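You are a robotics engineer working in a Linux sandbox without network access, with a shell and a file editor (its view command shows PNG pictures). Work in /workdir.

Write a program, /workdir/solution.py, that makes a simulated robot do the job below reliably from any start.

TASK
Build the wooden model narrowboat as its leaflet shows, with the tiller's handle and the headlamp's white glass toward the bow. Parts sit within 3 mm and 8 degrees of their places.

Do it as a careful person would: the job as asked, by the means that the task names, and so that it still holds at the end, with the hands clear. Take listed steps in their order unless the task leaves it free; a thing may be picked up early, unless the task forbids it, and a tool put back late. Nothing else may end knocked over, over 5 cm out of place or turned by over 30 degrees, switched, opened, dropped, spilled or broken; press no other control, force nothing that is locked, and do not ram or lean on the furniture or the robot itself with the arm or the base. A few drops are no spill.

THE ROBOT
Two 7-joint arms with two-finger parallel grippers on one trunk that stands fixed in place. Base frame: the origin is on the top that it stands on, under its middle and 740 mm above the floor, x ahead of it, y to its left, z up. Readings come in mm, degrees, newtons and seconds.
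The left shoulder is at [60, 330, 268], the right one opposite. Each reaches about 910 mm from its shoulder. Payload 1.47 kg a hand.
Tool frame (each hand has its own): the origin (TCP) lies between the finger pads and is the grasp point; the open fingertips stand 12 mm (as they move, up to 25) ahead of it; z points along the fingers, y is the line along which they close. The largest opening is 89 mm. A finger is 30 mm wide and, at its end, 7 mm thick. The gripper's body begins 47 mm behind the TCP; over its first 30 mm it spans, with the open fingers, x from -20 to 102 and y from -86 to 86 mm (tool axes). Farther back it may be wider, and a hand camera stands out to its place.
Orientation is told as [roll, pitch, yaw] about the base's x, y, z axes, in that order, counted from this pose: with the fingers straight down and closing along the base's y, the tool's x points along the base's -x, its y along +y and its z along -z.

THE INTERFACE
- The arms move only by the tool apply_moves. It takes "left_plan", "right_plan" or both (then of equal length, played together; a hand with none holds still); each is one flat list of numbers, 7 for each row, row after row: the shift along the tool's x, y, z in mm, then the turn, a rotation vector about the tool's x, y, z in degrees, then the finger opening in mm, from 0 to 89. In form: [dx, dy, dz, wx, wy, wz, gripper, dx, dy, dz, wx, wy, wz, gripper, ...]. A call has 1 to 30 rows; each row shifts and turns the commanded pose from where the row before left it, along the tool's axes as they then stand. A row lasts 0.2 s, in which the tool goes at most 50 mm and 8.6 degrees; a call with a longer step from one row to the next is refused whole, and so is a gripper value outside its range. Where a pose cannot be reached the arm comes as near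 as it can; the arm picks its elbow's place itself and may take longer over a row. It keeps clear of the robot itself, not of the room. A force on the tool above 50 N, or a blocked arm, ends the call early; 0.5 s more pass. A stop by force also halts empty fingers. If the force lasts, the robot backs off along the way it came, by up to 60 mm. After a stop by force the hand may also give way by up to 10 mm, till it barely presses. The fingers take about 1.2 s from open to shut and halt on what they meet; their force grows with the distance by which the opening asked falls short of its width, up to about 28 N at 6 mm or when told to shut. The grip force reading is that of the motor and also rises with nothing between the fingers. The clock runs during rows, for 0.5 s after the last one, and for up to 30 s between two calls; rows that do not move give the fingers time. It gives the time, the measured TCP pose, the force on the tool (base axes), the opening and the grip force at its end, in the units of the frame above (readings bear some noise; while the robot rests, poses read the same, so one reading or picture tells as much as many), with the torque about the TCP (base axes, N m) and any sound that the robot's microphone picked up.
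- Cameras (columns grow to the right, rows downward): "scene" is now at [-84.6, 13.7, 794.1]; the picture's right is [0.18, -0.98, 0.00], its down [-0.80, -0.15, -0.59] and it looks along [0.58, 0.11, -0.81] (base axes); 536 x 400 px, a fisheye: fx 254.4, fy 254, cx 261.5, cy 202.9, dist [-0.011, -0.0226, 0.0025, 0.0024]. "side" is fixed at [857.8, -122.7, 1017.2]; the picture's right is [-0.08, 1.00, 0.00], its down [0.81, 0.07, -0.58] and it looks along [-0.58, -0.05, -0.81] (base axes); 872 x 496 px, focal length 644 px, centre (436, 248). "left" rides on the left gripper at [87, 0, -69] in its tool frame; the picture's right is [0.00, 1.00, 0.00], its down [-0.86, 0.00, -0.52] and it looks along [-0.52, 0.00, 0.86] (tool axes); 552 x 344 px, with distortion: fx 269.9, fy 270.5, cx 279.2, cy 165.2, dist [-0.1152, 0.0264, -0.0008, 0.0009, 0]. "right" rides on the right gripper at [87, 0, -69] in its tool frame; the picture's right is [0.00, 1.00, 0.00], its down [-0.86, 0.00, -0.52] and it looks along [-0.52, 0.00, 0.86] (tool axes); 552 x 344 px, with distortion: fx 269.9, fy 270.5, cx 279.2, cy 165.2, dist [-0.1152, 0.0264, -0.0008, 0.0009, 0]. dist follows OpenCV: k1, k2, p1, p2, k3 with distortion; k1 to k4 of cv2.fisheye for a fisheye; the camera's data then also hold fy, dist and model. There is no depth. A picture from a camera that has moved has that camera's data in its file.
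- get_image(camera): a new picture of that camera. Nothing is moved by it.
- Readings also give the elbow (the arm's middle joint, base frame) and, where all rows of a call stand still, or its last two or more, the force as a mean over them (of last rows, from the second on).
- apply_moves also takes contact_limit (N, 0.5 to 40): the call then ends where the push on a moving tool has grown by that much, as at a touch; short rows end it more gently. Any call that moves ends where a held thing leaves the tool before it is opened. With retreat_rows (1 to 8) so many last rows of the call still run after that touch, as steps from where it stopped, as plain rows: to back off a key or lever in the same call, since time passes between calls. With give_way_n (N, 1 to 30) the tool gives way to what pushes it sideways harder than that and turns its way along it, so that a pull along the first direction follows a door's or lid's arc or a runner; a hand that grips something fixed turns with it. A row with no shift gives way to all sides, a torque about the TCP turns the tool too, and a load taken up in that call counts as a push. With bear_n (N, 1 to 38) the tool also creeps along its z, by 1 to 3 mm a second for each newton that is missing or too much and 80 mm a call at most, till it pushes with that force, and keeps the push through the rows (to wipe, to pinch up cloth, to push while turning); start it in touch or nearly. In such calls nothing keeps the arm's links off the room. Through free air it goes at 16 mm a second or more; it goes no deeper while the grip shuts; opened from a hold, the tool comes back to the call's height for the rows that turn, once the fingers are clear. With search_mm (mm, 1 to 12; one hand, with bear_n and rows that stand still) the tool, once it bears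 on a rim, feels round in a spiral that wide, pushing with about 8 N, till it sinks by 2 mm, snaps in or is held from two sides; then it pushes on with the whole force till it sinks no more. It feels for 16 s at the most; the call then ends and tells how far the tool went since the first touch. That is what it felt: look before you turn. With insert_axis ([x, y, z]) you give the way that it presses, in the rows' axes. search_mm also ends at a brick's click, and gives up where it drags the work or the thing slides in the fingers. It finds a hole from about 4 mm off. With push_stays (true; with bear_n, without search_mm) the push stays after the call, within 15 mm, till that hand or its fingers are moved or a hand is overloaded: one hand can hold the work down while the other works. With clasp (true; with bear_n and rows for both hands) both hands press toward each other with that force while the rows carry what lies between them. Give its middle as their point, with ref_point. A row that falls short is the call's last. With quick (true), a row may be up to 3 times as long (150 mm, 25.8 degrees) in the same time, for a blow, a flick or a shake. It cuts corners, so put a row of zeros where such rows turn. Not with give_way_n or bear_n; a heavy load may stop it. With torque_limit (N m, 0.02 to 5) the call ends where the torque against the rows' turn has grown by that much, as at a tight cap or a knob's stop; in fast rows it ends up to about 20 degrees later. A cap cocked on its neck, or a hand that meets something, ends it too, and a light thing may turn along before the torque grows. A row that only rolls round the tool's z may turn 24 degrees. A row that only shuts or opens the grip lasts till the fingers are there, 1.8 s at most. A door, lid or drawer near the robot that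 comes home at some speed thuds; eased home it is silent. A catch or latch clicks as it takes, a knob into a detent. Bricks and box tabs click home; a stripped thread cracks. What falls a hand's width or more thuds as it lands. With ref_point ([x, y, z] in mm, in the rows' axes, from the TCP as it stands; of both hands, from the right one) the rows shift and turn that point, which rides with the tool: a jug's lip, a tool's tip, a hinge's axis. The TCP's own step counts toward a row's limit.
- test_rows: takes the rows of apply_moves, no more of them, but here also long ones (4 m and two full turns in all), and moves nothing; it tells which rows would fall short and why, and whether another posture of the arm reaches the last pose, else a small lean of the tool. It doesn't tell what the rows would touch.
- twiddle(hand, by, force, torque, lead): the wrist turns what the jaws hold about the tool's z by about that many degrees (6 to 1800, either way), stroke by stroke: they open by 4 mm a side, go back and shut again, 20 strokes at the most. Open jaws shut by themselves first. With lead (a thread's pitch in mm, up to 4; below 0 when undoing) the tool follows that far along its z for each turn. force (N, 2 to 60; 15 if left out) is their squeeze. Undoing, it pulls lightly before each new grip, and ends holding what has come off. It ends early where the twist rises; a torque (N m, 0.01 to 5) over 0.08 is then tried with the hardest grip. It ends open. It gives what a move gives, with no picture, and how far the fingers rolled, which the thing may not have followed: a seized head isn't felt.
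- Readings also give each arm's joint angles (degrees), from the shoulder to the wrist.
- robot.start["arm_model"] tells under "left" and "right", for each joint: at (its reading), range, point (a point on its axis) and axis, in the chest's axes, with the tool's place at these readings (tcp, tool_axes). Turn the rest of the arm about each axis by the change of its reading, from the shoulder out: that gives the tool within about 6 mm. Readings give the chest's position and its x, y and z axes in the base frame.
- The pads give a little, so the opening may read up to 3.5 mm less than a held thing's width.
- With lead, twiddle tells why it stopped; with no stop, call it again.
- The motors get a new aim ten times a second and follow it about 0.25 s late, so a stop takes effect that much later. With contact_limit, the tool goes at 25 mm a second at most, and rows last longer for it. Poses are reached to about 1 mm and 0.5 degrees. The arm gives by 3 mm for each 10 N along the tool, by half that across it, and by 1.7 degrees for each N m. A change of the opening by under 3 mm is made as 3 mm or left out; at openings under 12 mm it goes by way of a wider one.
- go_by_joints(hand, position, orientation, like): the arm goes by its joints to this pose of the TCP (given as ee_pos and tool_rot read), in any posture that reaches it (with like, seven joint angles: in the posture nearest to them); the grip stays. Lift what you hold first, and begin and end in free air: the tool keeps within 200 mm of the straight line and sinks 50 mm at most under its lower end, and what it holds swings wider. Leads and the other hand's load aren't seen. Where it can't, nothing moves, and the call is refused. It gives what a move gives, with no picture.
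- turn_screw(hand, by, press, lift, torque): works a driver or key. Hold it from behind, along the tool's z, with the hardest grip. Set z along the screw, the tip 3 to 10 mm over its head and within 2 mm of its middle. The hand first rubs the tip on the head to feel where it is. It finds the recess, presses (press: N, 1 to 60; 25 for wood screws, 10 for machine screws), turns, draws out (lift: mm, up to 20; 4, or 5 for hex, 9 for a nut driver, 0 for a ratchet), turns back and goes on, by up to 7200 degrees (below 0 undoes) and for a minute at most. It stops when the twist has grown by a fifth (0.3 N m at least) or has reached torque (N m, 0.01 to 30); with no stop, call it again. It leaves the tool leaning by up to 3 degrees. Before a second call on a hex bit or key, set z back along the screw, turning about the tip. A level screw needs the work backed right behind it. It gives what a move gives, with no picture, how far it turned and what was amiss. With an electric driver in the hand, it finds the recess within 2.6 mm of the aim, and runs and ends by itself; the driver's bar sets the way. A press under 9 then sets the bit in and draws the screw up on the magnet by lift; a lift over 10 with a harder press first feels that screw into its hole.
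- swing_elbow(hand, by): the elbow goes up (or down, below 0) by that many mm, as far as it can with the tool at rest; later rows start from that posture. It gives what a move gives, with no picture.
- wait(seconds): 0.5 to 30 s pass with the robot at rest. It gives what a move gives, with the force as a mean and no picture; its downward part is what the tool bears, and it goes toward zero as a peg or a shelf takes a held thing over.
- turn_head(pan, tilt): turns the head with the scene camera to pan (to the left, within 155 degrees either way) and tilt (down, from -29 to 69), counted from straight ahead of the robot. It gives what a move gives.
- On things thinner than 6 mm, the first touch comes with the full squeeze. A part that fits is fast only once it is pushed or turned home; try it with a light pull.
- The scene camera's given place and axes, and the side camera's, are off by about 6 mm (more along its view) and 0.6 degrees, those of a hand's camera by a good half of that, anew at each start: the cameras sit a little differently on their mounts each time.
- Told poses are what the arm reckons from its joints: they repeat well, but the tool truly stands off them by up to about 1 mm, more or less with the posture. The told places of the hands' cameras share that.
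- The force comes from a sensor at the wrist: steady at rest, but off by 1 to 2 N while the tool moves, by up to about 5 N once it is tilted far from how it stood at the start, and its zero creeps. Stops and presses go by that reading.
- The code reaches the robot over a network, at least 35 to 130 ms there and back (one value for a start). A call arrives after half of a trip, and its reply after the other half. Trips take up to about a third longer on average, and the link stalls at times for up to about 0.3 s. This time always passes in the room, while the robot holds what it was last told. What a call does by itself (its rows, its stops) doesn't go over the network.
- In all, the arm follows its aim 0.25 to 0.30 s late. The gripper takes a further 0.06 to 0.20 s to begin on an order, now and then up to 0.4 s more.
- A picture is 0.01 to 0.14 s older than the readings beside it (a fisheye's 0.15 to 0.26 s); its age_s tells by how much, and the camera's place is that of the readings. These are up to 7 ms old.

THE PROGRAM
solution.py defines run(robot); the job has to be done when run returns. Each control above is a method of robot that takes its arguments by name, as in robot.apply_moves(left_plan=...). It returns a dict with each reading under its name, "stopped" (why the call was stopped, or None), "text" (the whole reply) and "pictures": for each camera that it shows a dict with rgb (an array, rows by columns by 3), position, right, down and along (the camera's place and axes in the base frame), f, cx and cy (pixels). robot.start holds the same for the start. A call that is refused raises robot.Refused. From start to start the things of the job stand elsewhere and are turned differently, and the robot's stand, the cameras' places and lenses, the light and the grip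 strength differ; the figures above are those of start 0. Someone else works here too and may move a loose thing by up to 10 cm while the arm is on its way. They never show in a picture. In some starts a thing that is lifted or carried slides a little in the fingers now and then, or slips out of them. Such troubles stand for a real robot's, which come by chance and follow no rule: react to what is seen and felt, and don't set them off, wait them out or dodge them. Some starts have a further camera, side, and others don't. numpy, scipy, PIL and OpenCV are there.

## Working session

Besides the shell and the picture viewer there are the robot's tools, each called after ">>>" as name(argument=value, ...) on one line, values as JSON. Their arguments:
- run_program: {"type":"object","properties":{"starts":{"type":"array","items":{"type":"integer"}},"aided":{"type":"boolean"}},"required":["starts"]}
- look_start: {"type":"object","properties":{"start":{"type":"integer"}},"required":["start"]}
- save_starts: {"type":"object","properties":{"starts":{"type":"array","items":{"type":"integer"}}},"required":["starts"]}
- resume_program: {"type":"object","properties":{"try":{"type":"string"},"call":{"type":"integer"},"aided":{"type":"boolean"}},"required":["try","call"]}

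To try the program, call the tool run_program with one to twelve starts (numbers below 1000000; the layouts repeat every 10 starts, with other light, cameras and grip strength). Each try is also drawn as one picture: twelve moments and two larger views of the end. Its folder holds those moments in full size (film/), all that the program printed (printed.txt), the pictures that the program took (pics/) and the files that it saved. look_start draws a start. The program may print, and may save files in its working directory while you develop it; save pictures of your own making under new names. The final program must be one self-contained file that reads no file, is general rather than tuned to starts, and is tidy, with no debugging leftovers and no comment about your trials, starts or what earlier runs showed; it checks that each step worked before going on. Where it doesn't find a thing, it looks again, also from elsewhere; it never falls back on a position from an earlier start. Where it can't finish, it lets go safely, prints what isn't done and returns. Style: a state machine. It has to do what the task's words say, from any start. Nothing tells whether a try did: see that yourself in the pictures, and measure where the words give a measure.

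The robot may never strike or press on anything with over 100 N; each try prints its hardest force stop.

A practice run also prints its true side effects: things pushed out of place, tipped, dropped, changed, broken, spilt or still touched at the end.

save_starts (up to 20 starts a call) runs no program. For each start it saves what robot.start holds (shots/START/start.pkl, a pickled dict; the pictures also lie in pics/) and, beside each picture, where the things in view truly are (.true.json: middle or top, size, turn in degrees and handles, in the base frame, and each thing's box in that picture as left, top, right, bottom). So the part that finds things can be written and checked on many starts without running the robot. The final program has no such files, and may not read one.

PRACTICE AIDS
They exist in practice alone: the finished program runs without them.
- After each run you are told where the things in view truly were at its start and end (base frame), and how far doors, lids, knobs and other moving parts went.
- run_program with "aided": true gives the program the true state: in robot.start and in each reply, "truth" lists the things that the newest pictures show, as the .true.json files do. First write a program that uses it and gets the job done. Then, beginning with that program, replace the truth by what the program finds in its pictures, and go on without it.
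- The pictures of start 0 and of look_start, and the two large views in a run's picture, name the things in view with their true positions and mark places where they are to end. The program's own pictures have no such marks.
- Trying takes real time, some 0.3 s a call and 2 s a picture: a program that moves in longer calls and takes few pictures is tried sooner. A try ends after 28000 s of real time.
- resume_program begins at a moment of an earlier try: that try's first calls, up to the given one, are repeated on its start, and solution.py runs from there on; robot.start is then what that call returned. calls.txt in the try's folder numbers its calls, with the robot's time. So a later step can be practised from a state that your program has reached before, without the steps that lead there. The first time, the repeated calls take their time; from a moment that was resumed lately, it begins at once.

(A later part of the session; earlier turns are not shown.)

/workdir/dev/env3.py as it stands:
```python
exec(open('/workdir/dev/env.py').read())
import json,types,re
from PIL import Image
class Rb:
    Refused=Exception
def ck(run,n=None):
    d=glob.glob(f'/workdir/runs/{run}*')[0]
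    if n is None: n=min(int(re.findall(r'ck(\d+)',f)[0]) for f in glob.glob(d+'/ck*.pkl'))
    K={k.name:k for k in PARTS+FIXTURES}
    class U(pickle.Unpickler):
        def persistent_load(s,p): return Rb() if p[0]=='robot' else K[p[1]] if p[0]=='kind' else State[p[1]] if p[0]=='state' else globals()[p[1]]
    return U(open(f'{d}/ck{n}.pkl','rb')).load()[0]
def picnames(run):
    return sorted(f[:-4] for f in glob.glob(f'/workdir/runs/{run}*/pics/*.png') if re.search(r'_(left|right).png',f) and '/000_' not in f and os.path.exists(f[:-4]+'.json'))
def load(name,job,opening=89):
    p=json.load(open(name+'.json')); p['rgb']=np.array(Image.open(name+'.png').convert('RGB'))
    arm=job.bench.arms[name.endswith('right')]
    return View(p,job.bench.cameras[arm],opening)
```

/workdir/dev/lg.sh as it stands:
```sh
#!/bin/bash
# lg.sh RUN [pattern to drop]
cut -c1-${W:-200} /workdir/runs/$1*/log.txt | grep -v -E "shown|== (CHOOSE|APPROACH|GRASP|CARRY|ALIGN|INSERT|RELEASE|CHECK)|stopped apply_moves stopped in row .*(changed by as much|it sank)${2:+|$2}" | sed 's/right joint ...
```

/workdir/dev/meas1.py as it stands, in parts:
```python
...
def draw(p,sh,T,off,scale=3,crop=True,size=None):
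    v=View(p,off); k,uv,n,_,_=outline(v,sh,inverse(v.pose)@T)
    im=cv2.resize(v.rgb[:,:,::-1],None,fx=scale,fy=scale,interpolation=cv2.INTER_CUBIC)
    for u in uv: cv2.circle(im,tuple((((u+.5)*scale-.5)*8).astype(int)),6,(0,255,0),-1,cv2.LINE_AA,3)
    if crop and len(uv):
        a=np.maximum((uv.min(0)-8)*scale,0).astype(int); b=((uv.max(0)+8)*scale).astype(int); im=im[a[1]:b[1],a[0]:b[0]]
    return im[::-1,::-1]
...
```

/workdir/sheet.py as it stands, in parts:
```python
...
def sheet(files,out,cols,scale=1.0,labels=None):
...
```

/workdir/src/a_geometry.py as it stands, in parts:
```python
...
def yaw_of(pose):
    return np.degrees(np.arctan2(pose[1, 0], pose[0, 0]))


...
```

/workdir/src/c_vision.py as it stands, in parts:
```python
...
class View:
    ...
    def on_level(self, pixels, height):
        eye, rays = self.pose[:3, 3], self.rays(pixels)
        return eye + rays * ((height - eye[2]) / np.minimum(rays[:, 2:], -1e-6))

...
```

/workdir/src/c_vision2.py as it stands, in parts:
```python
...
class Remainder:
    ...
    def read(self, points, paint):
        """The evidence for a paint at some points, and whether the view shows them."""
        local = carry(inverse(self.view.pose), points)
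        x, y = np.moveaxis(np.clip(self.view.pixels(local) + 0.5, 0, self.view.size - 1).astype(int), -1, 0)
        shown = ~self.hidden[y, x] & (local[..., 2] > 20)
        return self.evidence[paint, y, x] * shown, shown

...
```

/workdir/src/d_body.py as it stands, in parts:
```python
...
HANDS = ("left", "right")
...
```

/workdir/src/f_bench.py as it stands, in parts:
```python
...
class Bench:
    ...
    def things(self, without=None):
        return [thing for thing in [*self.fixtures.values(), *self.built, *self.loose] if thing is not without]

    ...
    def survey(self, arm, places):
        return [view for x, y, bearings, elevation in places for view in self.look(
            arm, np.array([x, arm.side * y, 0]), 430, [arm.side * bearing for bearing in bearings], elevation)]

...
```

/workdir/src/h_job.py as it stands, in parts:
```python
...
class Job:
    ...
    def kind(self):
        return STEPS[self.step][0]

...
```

```bash
cd /workdir; W=170 dev/lg.sh 016_start32 'sight|held|boat|settle|shut' | head -70 | cut -c1-260; grep -h "stock" runs/016_start32/log.txt | head -1 | cut -c1-900
```

```text
0 c0 == SURVEY  t=0
32 c38 calibrated left <-0.01 3.80 4.44 | 0.05 0.12 -0.48> <264.81 -89.46 -0.06 | 0.15 0.02 -90.35>
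70 c87 calibrated right <0.48 3.10 -5.75 | 0.07 0.05 -0.14> <264.22 -88.38 0.23 | 0.01 0.04 -90.49>
170 c132   REFUSED go_by_joints it found no way there; nothing moved
230 c164 stock 9 missing (water can life ring tiller headlamp bow board)
230 c164 == SEARCH red cabin t=331
366 c273   REFUSED go_by_joints it found no way there; nothing moved
379 c281 TROUBLE the left arm found no way to its resting place
379 c281 == RECOVER red cabin t=548
382 c282 == SEARCH red cabin t=556
556 c410 stock (green cabin@[212.30 222.80 19.50]t1m0.87 blue cabin@[120.60 -11.20 20.50]t0m0.83 red cabin@[447.30 209.70 21.30]t1m0.70 roof@[377.10 -31.80 15.40]t0m0.5
556 c410 == SEARCH red cabin t=811
746 c545 stock (green cabin@[212.30 222.80 19.50]t1m0.87 blue cabin@[120.60 -11.20 20.50]t0m0.83 red cabin@[447.30 209.70 21.30]t1m0.70 roof@[377.10 -31.80 15.40]t0m0.5
746 c545 == SEARCH red cabin t=1090
816 c599 TROUBLE the right arm found no way to its resting place
816 c599 == RECOVER red cabin t=1192
821 c600 == SEARCH red cabin t=1205
899 c662 TROUBLE the left arm found no way to its resting place
899 c662 == RECOVER red cabin t=1312
902 c663 == SEARCH red cabin t=1323
994 c741   REFUSED go_by_joints it found no way there; nothing moved
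1004 c746 TROUBLE the left arm found no way to its resting place
1004 c746 == RECOVER red cabin t=1484
1007 c747 == SEARCH red cabin t=1493
1100 c822   REFUSED go_by_joints it found no way there; nothing moved
1188 c861 stock (green cabin@[212.30 222.80 19.50]t1m0.87 blue cabin@[120.60 -11.20 20.50]t0m0.83 red cabin@[447.30 209.70 21.30]t1m0.70 roof@[377.10 -31.80 15.40]t0m0.5
1188 c861 == PLAN red cabin t=1726
1204 c861 no plan red cabin@[447.30 209.70 21.30]t1m0.70
1204 c861 == SEARCH red cabin t=1726
1223 c873 stock (green cabin@[212.30 222.80 19.50]t1m0.87 blue cabin@[120.60 -11.20 20.50]t0m0.83 roof@[377.10 -31.80 15.40]t0m0.53 vent@[174.10 -398.30 12.00]t2m0.95 ve
1223 c873 == PLAN red cabin t=1767
1244 c873 no plan red cabin@[447.20 208.90 20.20]t0m0.99
1244 c873 == SEARCH red cabin t=1767
1256 c876 stock (green cabin@[212.30 222.80 19.50]t1m0.87 blue cabin@[120.60 -11.20 20.50]t0m0.83 roof@[377.10 -31.80 15.40]t0m0.53 vent@[174.10 -398.30 12.00]t2m0.95 ve
1256 c876 == PLAN red cabin t=1793
1279 c876 no plan red cabin@[447.10 208.90 20.30]t0m0.99
1279 c876 == SEARCH red cabin t=1793
1291 c879 stock (green cabin@[212.30 222.80 19.50]t1m0.87 blue cabin@[120.60 -11.20 20.50]t0m0.83 roof@[377.10 -31.80 15.40]t0m0.53 vent@[174.10 -398.30 12.00]t2m0.95 ve
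1291 c879 == PLAN red cabin t=1821
1310 c879 no plan red cabin@[447.20 208.90 20.30]t0m0.99
1310 c879 == SEARCH red cabin t=1821
1321 c882 stock (green cabin@[212.30 222.80 19.50]t1m0.87 blue cabin@[120.60 -11.20 20.50]t0m0.83 roof@[377.10 -31.80 15.40]t0m0.53 vent@[174.10 -398.30 12.00]t2m0.95 ve
1321 c882 == PLAN red cabin t=1844
1339 c882 no plan red cabin@[447.10 208.90 20.30]t0m0.99
1339 c882 == SEARCH red cabin t=1844
1351 c885 stock (green cabin@[212.30 222.80 19.50]t1m0.87 blue cabin@[120.60 -11.20 20.50]t0m0.83 roof@[377.10 -31.80 15.40]t0m0.53 vent@[174.10 -398.30 12.00]t2m0.95 ve
1351 c885 == PLAN red cabin t=1868
1375 c885 no plan red cabin@[447.20 208.90 20.30]t0m0.99
1375 c885 == SEARCH red cabin t=1868
1387 c888 stock (green cabin@[212.30 222.80 19.50]t1m0.87 blue cabin@[120.60 -11.20 20.50]t0m0.83 roof@[377.10 -31.80 15.40]t0m0.53 vent@[174.10 -398.30 12.00]t2m0.95 ve
1387 c888 == PLAN red cabin t=1898
1408 c888 no plan red cabin@[447.20 208.90 20.30]t0m0.99
1408 c888 == SEARCH red cabin t=1898
1419 c891 stock (green cabin@[212.30 222.80 19.50]t1m0.87 blue cabin@[120.60 -11.20 20.50]t0m0.83 roof@[377.10 -31.80 15.40]t0m0.53 vent@[174.10 -398.30 12.00]t2m0.95 ve
1419 c891 == PLAN red cabin t=1924
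1439 c891 no plan red cabin@[447.20 208.90 20.30]t0m0.99
1439 c891 == SEARCH blue cabin t=1924
1451 c894 stock (green cabin@[212.30 222.80 19.50]t1m0.87 blue cabin@[120.60 -11.20 20.50]t0m0.83 roof@[377.10 -31.80 15.40]t0m0.53 vent@[174.10 -398.30 12.00]t2m0.95 ve
1451 c894 == PLAN blue cabin t=1949
1451 c894 plan blue cabin@[120.60 -11.20 20.50]t0m0.83 left 18.63 seated 56 0.00 0.04
1475 c918 descended [-0.42 0.43 0.41] [-0.40 0.80 0.70]
1477 c919 pushed [-0.43 0.43 0.21] [-0.30 0.50 0.10]
1479 c923 check 0.97 0.97 [-0.13 0.16 -0.08] (0.37 0.65)
1479 c923 == PLAN green cabin t=1987
1480 c923 plan green cabin@[212.30 222.80 19.50]t1m0.87 right 23.07 seated 56 0.00 0.06
1489 c934 == PLAN green cabin t=2007
1490 c934 plan green cabin@[212.30 222.80 19.50]t1m0.87 right 25.07 seated 56 15.00 15.06
1525 c970 descended [0.04 -0.52 -0.28] [-0.70 0.30 1.00]
1528 c974 check 0.95 0.90 [-0.98 0.31 -0.09] (0.78 0.72)
1528 c974 == PLAN tiller t=2067
  230 c164 stock 9 missing (water can life ring tiller headlamp bow board)
```

View /workdir/runs/016_start32/pics/000_scene.png

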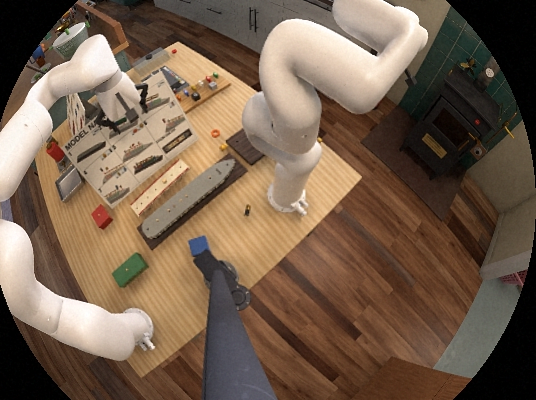

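```bash
cd /workdir && cat > dev/d1.py <<'EOF'
exec(open('/workdir/dev/env3.py').read())
J=ck('016_start32'); N=picnames('016_start32'); B=J.bench
print([os.path.basename(n) for n in N[:30]])
for k,t in B.fixtures.items(): print(k.name,t.centre,yaw_of(t.pose),t.merit)
V=[load(n,J) for n in N[:24]]
sheet([draw(v,[(t.kind.shape,t.pose) for t in B.things()],1,False) for v in V[8:20]],'v/b.png',3,0.9)
EOF
sed -i 's/^def picnames(run):/def LOG(*a): pass\nSHOW=LOG\ndef picnames(run):/; s/    return sorted(f\[:-4\] for f in glob.glob\(.*\)$/    return sorted((f[:-4] for f in glob.glob\1,key=lambda n:int(os.path.basename(n).split("_")[0]))/' dev/env3.py; python dev/d1.py
```

```text
['009_left', '017_left', '022_left', '028_left', '032_left', '044_left', '047_left', '069_right', '077_right', '082_right', '088_right', '093_right', '105_right', '108_right', '112_right', '115_right', '118_right', '123_right', '126_right', '131_right', '136_right', '139_right', '143_right', '158_left', '171_left', '176_left', '183_left', '187_left', '194_left', '198_left']
hull [264.23 -88.4   25.48] -90.49489856223883 0.0
peg board [ 289.89 -425.27    8.71] -89.78393022435185 0.7397463161412596
```

View /workdir/v/b.png

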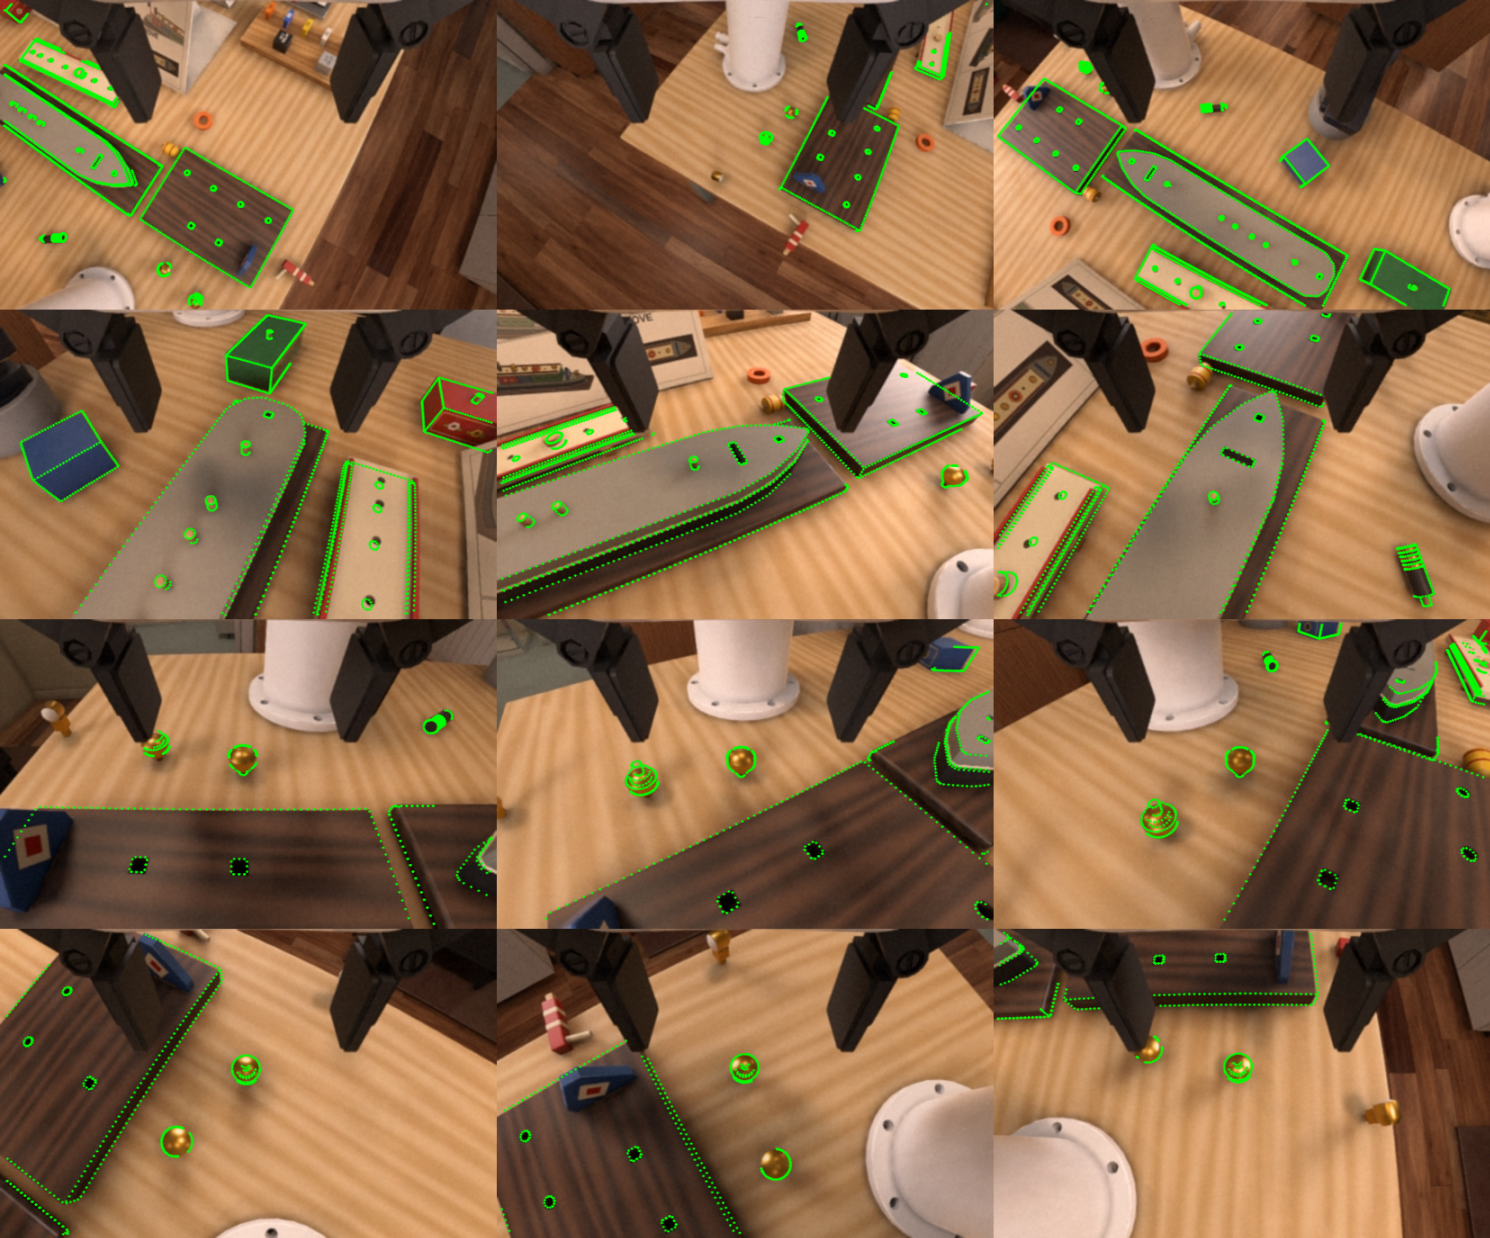

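```bash
cd /workdir && cat > dev/col2.py <<'EOF'
exec(open('/workdir/dev/env3.py').read())
def stats(v):
    px=np.mgrid[0:v.size[0]:6,0:v.size[1]:6].reshape(2,-1).T; x,y,_=v.on_level(px,0).T
    r,g,b=c=v.colours[px[:,1],px[:,0]].T
    ok=(x>0)&(x<480)&(abs(y)<390)&(r>1.3*b)&(r>g)&(r>90)
    return np.median(c[:,ok],axis=1) if ok.sum()>300 else np.full(3,np.nan)
def line(tag,V):
    S=np.array([stats(v) for v in V]); S=S[~np.isnan(S[:,0])]
    return f"{tag} g {S[:,1].min():.0f}-{S[:,1].max():.0f} r/g {(S[:,0]/S[:,1]).min():.2f}-{(S[:,0]/S[:,1]).max():.2f} g/b {(S[:,1]/S[:,2]).min():.2f}-{(S[:,1]/S[:,2]).max():.2f}"
for st in range(10,20):
    S,C,_,_=survey(st); print(st,*[line(h[0],[s['view'] for s in S if s['hand']==h]) for h in HANDS],sep=' | ')
for run in ('014','016_start31','016_start32'):
    J=ck(run); N=picnames(run)[:24]; print(run,*[line(h[0],[load(n,J) for n in N if n.endswith(h)]) for h in HANDS],sep=' | ')
EOF
python dev/col2.py; cat dev/col1.py
```

```text
10 | l g 134-170 r/g 1.22-1.24 g/b 1.42-1.47 | r g 130-163 r/g 1.22-1.25 g/b 1.43-1.49
11 | l g 134-163 r/g 1.19-1.22 g/b 1.40-1.44 | r g 130-173 r/g 1.21-1.24 g/b 1.41-1.47
12 | l g 125-153 r/g 1.18-1.20 g/b 1.40-1.46 | r g 152-183 r/g 1.19-1.22 g/b 1.40-1.51
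13 | l g 117-155 r/g 1.25-1.29 g/b 1.46-1.52 | r g 113-151 r/g 1.25-1.29 g/b 1.41-1.48
14 | l g 126-150 r/g 1.22-1.24 g/b 1.40-1.48 | r g 117-154 r/g 1.24-1.27 g/b 1.46-1.50
15 | l g 115-159 r/g 1.23-1.27 g/b 1.40-1.49 | r g 142-161 r/g 1.25-1.28 g/b 1.44-1.48
16 | l g 124-146 r/g 1.22-1.27 g/b 1.40-1.49 | r g 141-171 r/g 1.22-1.29 g/b 1.35-1.50
17 | l g 116-135 r/g 1.27-1.35 g/b 1.43-1.49 | r g 138-170 r/g 1.19-1.23 g/b 1.38-1.43
18 | l g 119-155 r/g 1.18-1.22 g/b 1.36-1.45 | r g 144-190 r/g 1.21-1.25 g/b 1.35-1.42
19 | l g 116-144 r/g 1.25-1.29 g/b 1.37-1.45 | r g 124-167 r/g 1.26-1.31 g/b 1.39-1.49
014 | l g 140-162 r/g 1.22-1.24 g/b 1.39-1.45 | r g 125-156 r/g 1.22-1.26 g/b 1.32-1.39
016_start31 | l g 123-170 r/g 1.18-1.21 g/b 1.38-1.43 | r g 126-154 r/g 1.21-1.26 g/b 1.33-1.46
016_start32 | l g 124-150 r/g 1.24-1.26 g/b 1.43-1.49 | r g 114-142 r/g 1.30-1.40 g/b 1.30-1.60
exec(open('/workdir/dev/env.py').read())
def paint_evidence(t): return np.zeros((12,)+t.shape[:2],'f4')
SH={'model hull':(Shape(hull_solids(),4),0),'red cabin':(Shape(cabin_solids(70,RED,1),3),0),'blue cabin':(Shape(cabin_solids(50,BLUE,0),3),0),'green cabin':(Shape(cabin_solids(119,GREEN,1),3),0),
'cabin roof':(Shape(roof_solids(),4),12),'mushroom vent':(Shape(vent_solids()),7.5),'model life ring':(Shape(ring_solids()),0),'model headlamp':(Shape(lamp_solids()),9),'bow board':(Shape(bow_board_solids()),16)}
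D={}; cal={}
for st in range(10,20):
    S,C,truth,_=survey(st); t=[t for t in truth if t['name']=='model hull'][0]; H=flat(*t['centre'][:2],t['yaw'])
    for h in HANDS:
        V=[s['view'] for s in S if s['hand']==h and s['tag']=='calib']; t0=time.time()
        f=refine(SH['model hull'][0],H,V,stiffness((5,5,.3),(.1,.1,2)),reaches=(9,7,5,3,2,1.5,1.5),calibrate=True)
        print(st,h,len(V),C[h].offset[:3,3],rotvec_of(C[h].offset),'hull',f.pose[:3,3],round(yaw_of(f.pose),2),t['centre'],t['yaw'],round(f.support,2),f.points,round(time.time()-t0,2)); cal[st,h]=C[h].offset
    allsol=[]
    for t in truth:
        if t['name'] in SH and t['tilt']==0:
            sh,z=SH[t['name']]; z=t['foot_top_z'][0] if 'ring' in t['name'] else z; allsol+=moved(sh.solids,flat(*t['centre'][:2],t['yaw'],z))
    for s in S:
        v=s['view']; uv=np.mgrid[0:552:2,0:344:2].reshape(2,-1).T; r=v.rays(uv); d,p,n=cast(allsol,v.pose[:3,3],r); df=cast(v.fingers,v.pose[:3,3],r)[0]
        P=v.on_level(uv,0); p[(p<0)&(P[:,0]>130)&(P[:,0]<400)&(P[:,1]>0)&(P[:,1]<420)]=12; p[df<1e9]=-1
        L=(p+1).reshape(276,172).astype('u1'); k=np.ones((3,3),'u1'); ok=(cv2.erode(L,k)==cv2.dilate(L,k)).ravel()&(p>=0)
        for c in np.unique(p[ok]):
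            u=uv[ok&(p==c)]; u=u[np.random.permutation(len(u))[:150]]; D.setdefault(c,[]).append(v.tints[u[:,1],u[:,0]])
pickle.dump(cal,open('dev/cal.pkl','wb'))
N='RED GREEN BLUE ORANGE YELLOW BRASS BLACK CREAM GREY WALNUT PINE WHITE TABLE'.split()
for c in sorted(D):
    x=np.vstack(D[c]); print(N[c],len(x),*np.percentile(x,[5,25,50,75,95],axis=0).T)
```

```bash
cd /workdir && W=150 dev/lg.sh 016_start31 'sight|held|boat|settle|shut|== (PLAN|SEARCH|RECOVER)|stock' | cut -c1-150 | head -90
```

```text
0 c0 == SURVEY  t=0
33 c38 calibrated left <-3.97 3.75 -1.86 | 0.32 -0.16 -0.12> <205.19 80.84 0.15 | 0.07 -0.00 -89.92>
71 c84 calibrated right <0.35 4.03 0.08 | -0.36 0.09 0.22> <205.33 79.80 0.71 | 0.07 0.09 -89.95>
215 c218 plan red cabin@[406.80 455.60 21.50]t0m0.94 left 21.05 seated 56 15.00 15.10
228 c237 == SET_DOWN red cabin t=394
229 c239 TROUBLE the red cabin is no longer in the fingers
239 c247 plan red cabin@[378.00 423.20 20.10]t1m0.89 left 21.82 seated 56 15.00 15.10
264 c273 descended [0.73 0.37 -0.05] [-0.20 -1.00 0.60]
266 c277 check 0.93 0.93 [-0.14 0.09 -0.59] (0.61 0.57)
267 c277 plan blue cabin@[281.40 544.20 18.10]t0m0.94 left 18.03 seated 56 15.00 15.10
280 c290 plan blue cabin@[215.50 535.20 16.50]t1m0.94 left 18.34 seated 56 15.00 15.10
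308 c315 descended [0.37 0.08 0.09] [0.00 0.00 0.90]
311 c319 check 0.92 0.92 [-1.36 0.05 0.60] (0.90 2.35)
312 c319 plan green cabin@[228.10 378.00 21.20]t1m0.90 left 33.48 seated 56 15.00 15.08
339 c349 descended [0.89 0.18 0.22] [-0.30 -0.40 2.20]
342 c353 check 0.88 0.81 [0.12 0.05 -0.07] (0.33 0.56)
342 c353 plan roof@[321.50 110.10 18.80]t1m0.81 left 24.21 seated 58 0.00 0.14
372 c383 descended [0.22 -0.13 0.56] [-0.20 0.30 1.50]
374 c384 pushed [0.87 0.36 0.26] [-0.40 0.60 2.60]
377 c388 check 0.93 0.91 [1.72 0.15 -0.06] (1.80 0.55)
378 c388 plan chimney@[97.30 -149.70 8.50]t89m0.66 left 66.51 seated 13.60 0.00 90.11
389 c401 TROUBLE there was no way to carry the chimney
390 c402 == SET_DOWN chimney t=615
396 c410 plan chimney@[97.30 -150.10 7.80]t88m0.00 left 77.53 seated 13.60 15.00 74.89
416 c435 descended [0.00 0.26 4.89] [-0.10 0.00 1.30]
419 c436 pushed [0.05 0.02 1.17] [-0.40 -0.60 2.60]
423 c440 check 0.61 0.77 [0.67 -0.54 0.90] (1.44 1.11)
424 c440 plan water can@[321.70 -56.30 11.40]t91m0.76 left 104.85 seated 20.60 15.00 76.65
451 c471 == SET_DOWN water can t=702
458 c479 check failed 0.23
511 c539 plan water can@[310.40 -57.20 11.10]t91m0.73 right 106.71 seated 20.60 15.00 76.23
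540 c568 == SET_DOWN water can t=848
580 c615 plan water can@[310.60 -57.70 9.80]t92m0.00 left 103.71 seated 20.60 15.00 76.47
606 c642 == SET_DOWN water can t=955
647 c693 plan water can@[311.00 -56.80 10.10]t93m0.00 right 107.66 seated 20.60 15.00 76.46
677 c720 == SET_DOWN water can t=1070
683 c728 check failed 0.22
731 c781 plan water can@[306.00 -56.30 11.00]t91m0.71 left 102.96 seated 20.60 15.00 76.49
757 c808 == SET_DOWN water can t=1198
803 c859 plan water can@[305.40 -56.20 9.90]t95m0.00 right 107.70 seated 20.60 15.00 76.58
833 c886 == SET_DOWN water can t=1318
873 c933 plan water can@[305.20 -56.10 9.60]t92m0.00 left 103.82 seated 20.60 15.00 76.53
901 c960 == SET_DOWN water can t=1423
945 c1011 plan water can@[305.10 -55.80 9.60]t93m0.00 right 107.70 seated 20.60 15.00 76.51
975 c1038 == SET_DOWN water can t=1540
1018 c1085 plan life ring@[329.80 -409.70 5.70]t1m0.75 right 66.05 seated 33 0.00 0.42
1050 c1115 descended [0.12 0.14 -0.82] [0.00 0.00 0.80]
1053 c1119 check 0.92 0.85 [0.19 0.47 0.17] (0.57 1.08)
1054 c1119 plan vent@[372.00 -215.40 12.70]t2m0.91 right 36.52 seated 20 0.00 0.14
1076 c1144 descended [-0.26 0.22 4.01] [-0.20 -0.70 0.30]
1079 c1145 pushed [-0.64 0.02 -0.89] [-1.80 -5.00 10.50]
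1084 c1150 check 0.92 0.91 [-0.53 0.54 0.84] (1.13 1.17)
1096 c1150 plan vent@[57.90 -228.00 11.70]t3m0.75 left 92.42 seated 20 60.00 60.01
1122 c1178   REFUSED go_by_joints it found no way there; nothing moved
1122 c1178 TROUBLE there was no way to carry the vent
1122 c1179 == SET_DOWN vent t=1754
1145 c1187 plan vent@[57.80 -228.60 11.30]t2m0.00 right 98.37 seated 20 60.00 60.01
1186 c1225 descended [-0.17 0.36 -0.66] [0.30 0.30 0.90]
1189 c1229 check 0.93 0.92 [-0.45 -0.06 -0.93] (1.08 1.35)
1201 c1229 plan tiller@[366.40 -280.30 7.10]t90m0.73 right 24.57 detour 12 0.00 0.00
1218 c1245 == SET_DOWN tiller t=1880
1226 c1253 plan tiller@[434.90 -299.90 7.70]t90m0.00 right 80.42 seated 12 60.00 30.09
1251 c1279 descended [-0.49 1.13 0.99] [0.80 -0.10 0.80]
1253 c1280 pushed [-0.82 1.04 0.87] [0.90 -5.40 12.30]
1258 c1285 check 0.63 0.85 [-0.30 2.11 2.24] (2.88 1.74)
1258 c1285 plan tiller@[206.20 241.00 64.30]t1m0.00 right 9.27 seated 12 0.00 0.21
1276 c1307 descended [-1.07 -0.42 1.16] [-0.80 1.40 0.90]
1277 c1308 pushed [-1.07 -0.29 1.06] [-3.10 -3.20 11.70]
1281 c1313 check 0.67 0.83 [-0.62 0.49 1.30] (1.36 0.49)
1281 c1313 plan headlamp@[108.60 -39.50 19.30]t1m0.79 right 23.24 seated 15.80 0.00 0.03
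1283 c1314 plan headlamp@[108.60 -39.50 19.30]t1m0.79 right 29.13 seated 15.80 15.00 14.98
1292 c1327 TROUBLE there was no way to carry the headlamp
1293 c1328 == SET_DOWN headlamp t=1985
1300 c1336 plan headlamp@[108.30 -39.70 19.50]t2m0.00 left 35.24 seated 15.80 15.00 14.98
1331 c1370 descended [-0.21 -0.71 -0.87] [-0.20 -0.10 0.70]
1334 c1374 check 0.69 0.81 [-0.44 1.43 -1.62] (1.84 5.52)
1381 c1374 no plan bow board@[206.90 -377.90 32.10]t1m0.77
1448 c1392 no plan bow board@[206.80 -378.20 32.60]t1m0.72
1568 c1467 no plan bow board@[206.80 -379.30 32.50]t0m0.85
1649 c1498 no plan bow board@[206.50 -378.30 32.50]t1m0.72
1730 c1519 no plan bow board@[207.00 -378.40 32.20]t1m0.66
1806 c1542 no plan bow board@[207.50 -378.10 32.50]t1m0.54
1880 c1566 no plan bow board@[202.80 -378.40 32.60]t1m0.74
1953 c1586 no plan bow board@[202.40 -378.60 32.10]t0m0.65
1953 c1586 == REVIEW bow board t=2588
1953 c1586 == FINISH bow board t=2588
```

```bash
cd /workdir && ls -la src dev runs | head -100 && wc -l src/*
```

```text
dev:
total 200
drwxr-xr-x 2 agent agent 4096 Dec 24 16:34 .
drwxr-xr-x 9 agent agent 4096 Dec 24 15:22 ..
-rw-r--r-- 1 agent agent 3453 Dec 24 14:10 cal.pkl
-rw-r--r-- 1 agent agent 2789 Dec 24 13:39 cal0.py
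-rw-r--r-- 1 agent agent 2102 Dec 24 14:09 col1.py
-rw-r--r-- 1 agent agent  887 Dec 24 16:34 col2.py
-rw-r--r-- 1 agent agent  354 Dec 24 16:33 d1.py
-rw-r--r-- 1 agent agent 1339 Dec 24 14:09 env.py
-rw-r--r-- 1 agent agent 1290 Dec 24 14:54 env2.py
-rw-r--r-- 1 agent agent 1039 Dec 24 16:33 env3.py
-rw-r--r-- 1 agent agent 2735 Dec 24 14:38 find1.py
-rw-r--r-- 1 agent agent  712 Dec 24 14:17 find2.py
-rw-r--r-- 1 agent agent  635 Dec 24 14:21 find3.py
-rw-r--r-- 1 agent agent  525 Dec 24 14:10 fing1.py
-rw-r--r-- 1 agent agent 1240 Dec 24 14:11 fing2.py
-rw-r--r-- 1 agent agent 3279 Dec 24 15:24 hook.py
-rw-r--r-- 1 agent agent  663 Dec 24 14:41 k1.py
-rw-r--r-- 1 agent agent 1152 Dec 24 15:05 k2.py
-rw-r--r-- 1 agent agent 1093 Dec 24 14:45 k3.py
-rw-r--r-- 1 agent agent 1058 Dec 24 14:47 k4.py
-rw-r--r-- 1 agent agent  378 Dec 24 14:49 k5.py
-rw-r--r-- 1 agent agent  740 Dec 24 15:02 k6.py
-rw-r--r-- 1 agent agent 2412 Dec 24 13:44 kin0.py
-rw-r--r-- 1 agent agent 1268 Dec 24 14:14 leaf1.py
-rwxr-xr-x 1 agent agent  317 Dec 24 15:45 lg.sh
-rw-r--r-- 1 agent agent 2299 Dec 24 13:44 lib0.py
-rw-r--r-- 1 agent agent 1210 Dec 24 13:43 m1.py
-rw-r--r-- 1 agent agent 2473 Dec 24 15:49 m2.py
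-rw-r--r-- 1 agent agent 4351 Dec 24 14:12 meas1.py
-rw-r--r-- 1 agent agent 4137 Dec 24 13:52 meas2.py
-rw-r--r-- 1 agent agent 1340 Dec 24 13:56 o1.py
-rw-r--r-- 1 agent agent  176 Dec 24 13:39 offL0.npy
-rw-r--r-- 1 agent agent  176 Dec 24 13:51 offL0b.npy
-rw-r--r-- 1 agent agent  176 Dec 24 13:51 offR4.npy
-rw-r--r-- 1 agent agent  685 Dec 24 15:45 ov.py
-rw-r--r-- 1 agent agent  852 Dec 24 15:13 p1.py
-rw-r--r-- 1 agent agent  979 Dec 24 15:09 p2.py
-rw-r--r-- 1 agent agent 2959 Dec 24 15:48 pfit.py
-rw-r--r-- 1 agent agent   49 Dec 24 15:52 s1.py
-rw-r--r-- 1 agent agent 1125 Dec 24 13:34 t1.py
-rw-r--r-- 1 agent agent 2726 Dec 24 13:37 t2.py
-rw-r--r-- 1 agent agent 1652 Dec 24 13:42 t3.py
-rw-r--r-- 1 agent agent 2674 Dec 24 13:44 t4.py
-rw-r--r-- 1 agent agent 2327 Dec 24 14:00 t5.py
-rw-r--r-- 1 agent agent 1715 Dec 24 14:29 t6.py
-rw-r--r-- 1 agent agent 1074 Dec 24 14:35 t7.py
-rw-r--r-- 1 agent agent 1094 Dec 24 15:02 t8.py
-rw-r--r-- 1 agent agent 2549 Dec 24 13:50 vis0.py

runs:
total 136
drwxr-xr-x 32 agent agent  4096 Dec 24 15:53 .
drwxr-xr-x  9 agent agent  4096 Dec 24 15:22 ..
drwxr-xr-x  3 agent agent  4096 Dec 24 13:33 002_start1
drwxr-xr-x  4 agent agent  4096 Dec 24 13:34 003_start0
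drwxr-xr-x  4 agent agent  4096 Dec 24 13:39 004_start0
drwxr-xr-x  4 agent agent  4096 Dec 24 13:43 005_start0
drwxr-xr-x  4 agent agent  4096 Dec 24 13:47 006_start4
drwxr-xr-x  4 agent agent  4096 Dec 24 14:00 007_start6
drwxr-xr-x  4 agent agent  4096 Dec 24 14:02 008_start10
drwxr-xr-x  4 agent agent  4096 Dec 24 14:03 008_start11
drwxr-xr-x  4 agent agent  4096 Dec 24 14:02 008_start12
drwxr-xr-x  4 agent agent  4096 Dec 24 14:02 008_start13
drwxr-xr-x  4 agent agent  4096 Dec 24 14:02 008_start14
drwxr-xr-x  4 agent agent  4096 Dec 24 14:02 008_start15
drwxr-xr-x  4 agent agent  4096 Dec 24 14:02 008_start16
drwxr-xr-x  4 agent agent  4096 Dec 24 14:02 008_start17
drwxr-xr-x  4 agent agent  4096 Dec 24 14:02 008_start18
drwxr-xr-x  4 agent agent  4096 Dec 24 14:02 008_start19
drwxr-xr-x  4 agent agent  4096 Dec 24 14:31 009_start20
drwxr-xr-x  4 agent agent  4096 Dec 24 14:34 009_start21
drwxr-xr-x  4 agent agent  4096 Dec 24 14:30 009_start23
drwxr-xr-x  4 agent agent  4096 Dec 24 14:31 009_start25
drwxr-xr-x  4 agent agent  4096 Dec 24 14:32 009_start26
drwxr-xr-x  4 agent agent  4096 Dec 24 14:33 009_start28
drwxr-xr-x  4 agent agent  4096 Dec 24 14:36 010_start24
drwxr-xr-x  4 agent agent  4096 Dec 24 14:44 011_start24
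drwxr-xr-x  4 agent agent  4096 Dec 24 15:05 012_start24
drwxr-xr-x  4 agent agent  4096 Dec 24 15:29 013_start20
drwxr-xr-x  4 agent agent  4096 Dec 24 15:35 014_start20
drwxr-xr-x  4 agent agent  4096 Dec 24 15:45 015_start20
drwxr-xr-x  4 agent agent 12288 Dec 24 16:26 016_start31
drwxr-xr-x  4 agent agent  4096 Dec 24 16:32 016_start32

src:
total 128
drwxr-xr-x 2 agent agent  4096 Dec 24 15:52 .
drwxr-xr-x 9 agent agent  4096 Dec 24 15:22 ..
-rw-r--r-- 1 agent agent  8345 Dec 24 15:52 a_geometry.py
-rw-r--r-- 1 agent agent  8974 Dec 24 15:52 b_kit.py
-rw-r--r-- 1 agent agent 10882 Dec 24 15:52 c_vision.py
-rw-r--r-- 1 agent agent 14664 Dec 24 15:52 c_vision2.py
-rw-r--r-- 1 agent agent  7819 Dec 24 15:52 d_body.py
-rw-r--r-- 1 agent agent 13021 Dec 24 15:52 e_motion.py
-rw-r--r-- 1 agent agent 11304 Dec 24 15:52 f_bench.py
-rw-r--r-- 1 agent agent 11438 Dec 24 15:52 g_grasp.py
-rw-r--r-- 1 agent agent 16965 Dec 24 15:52 h_job.py
   217 src/a_geometry.py
   197 src/b_kit.py
   207 src/c_vision.py
   257 src/c_vision2.py
   151 src/d_body.py
   266 src/e_motion.py
   223 src/f_bench.py
   214 src/g_grasp.py
   384 src/h_job.py
  2116 total
```

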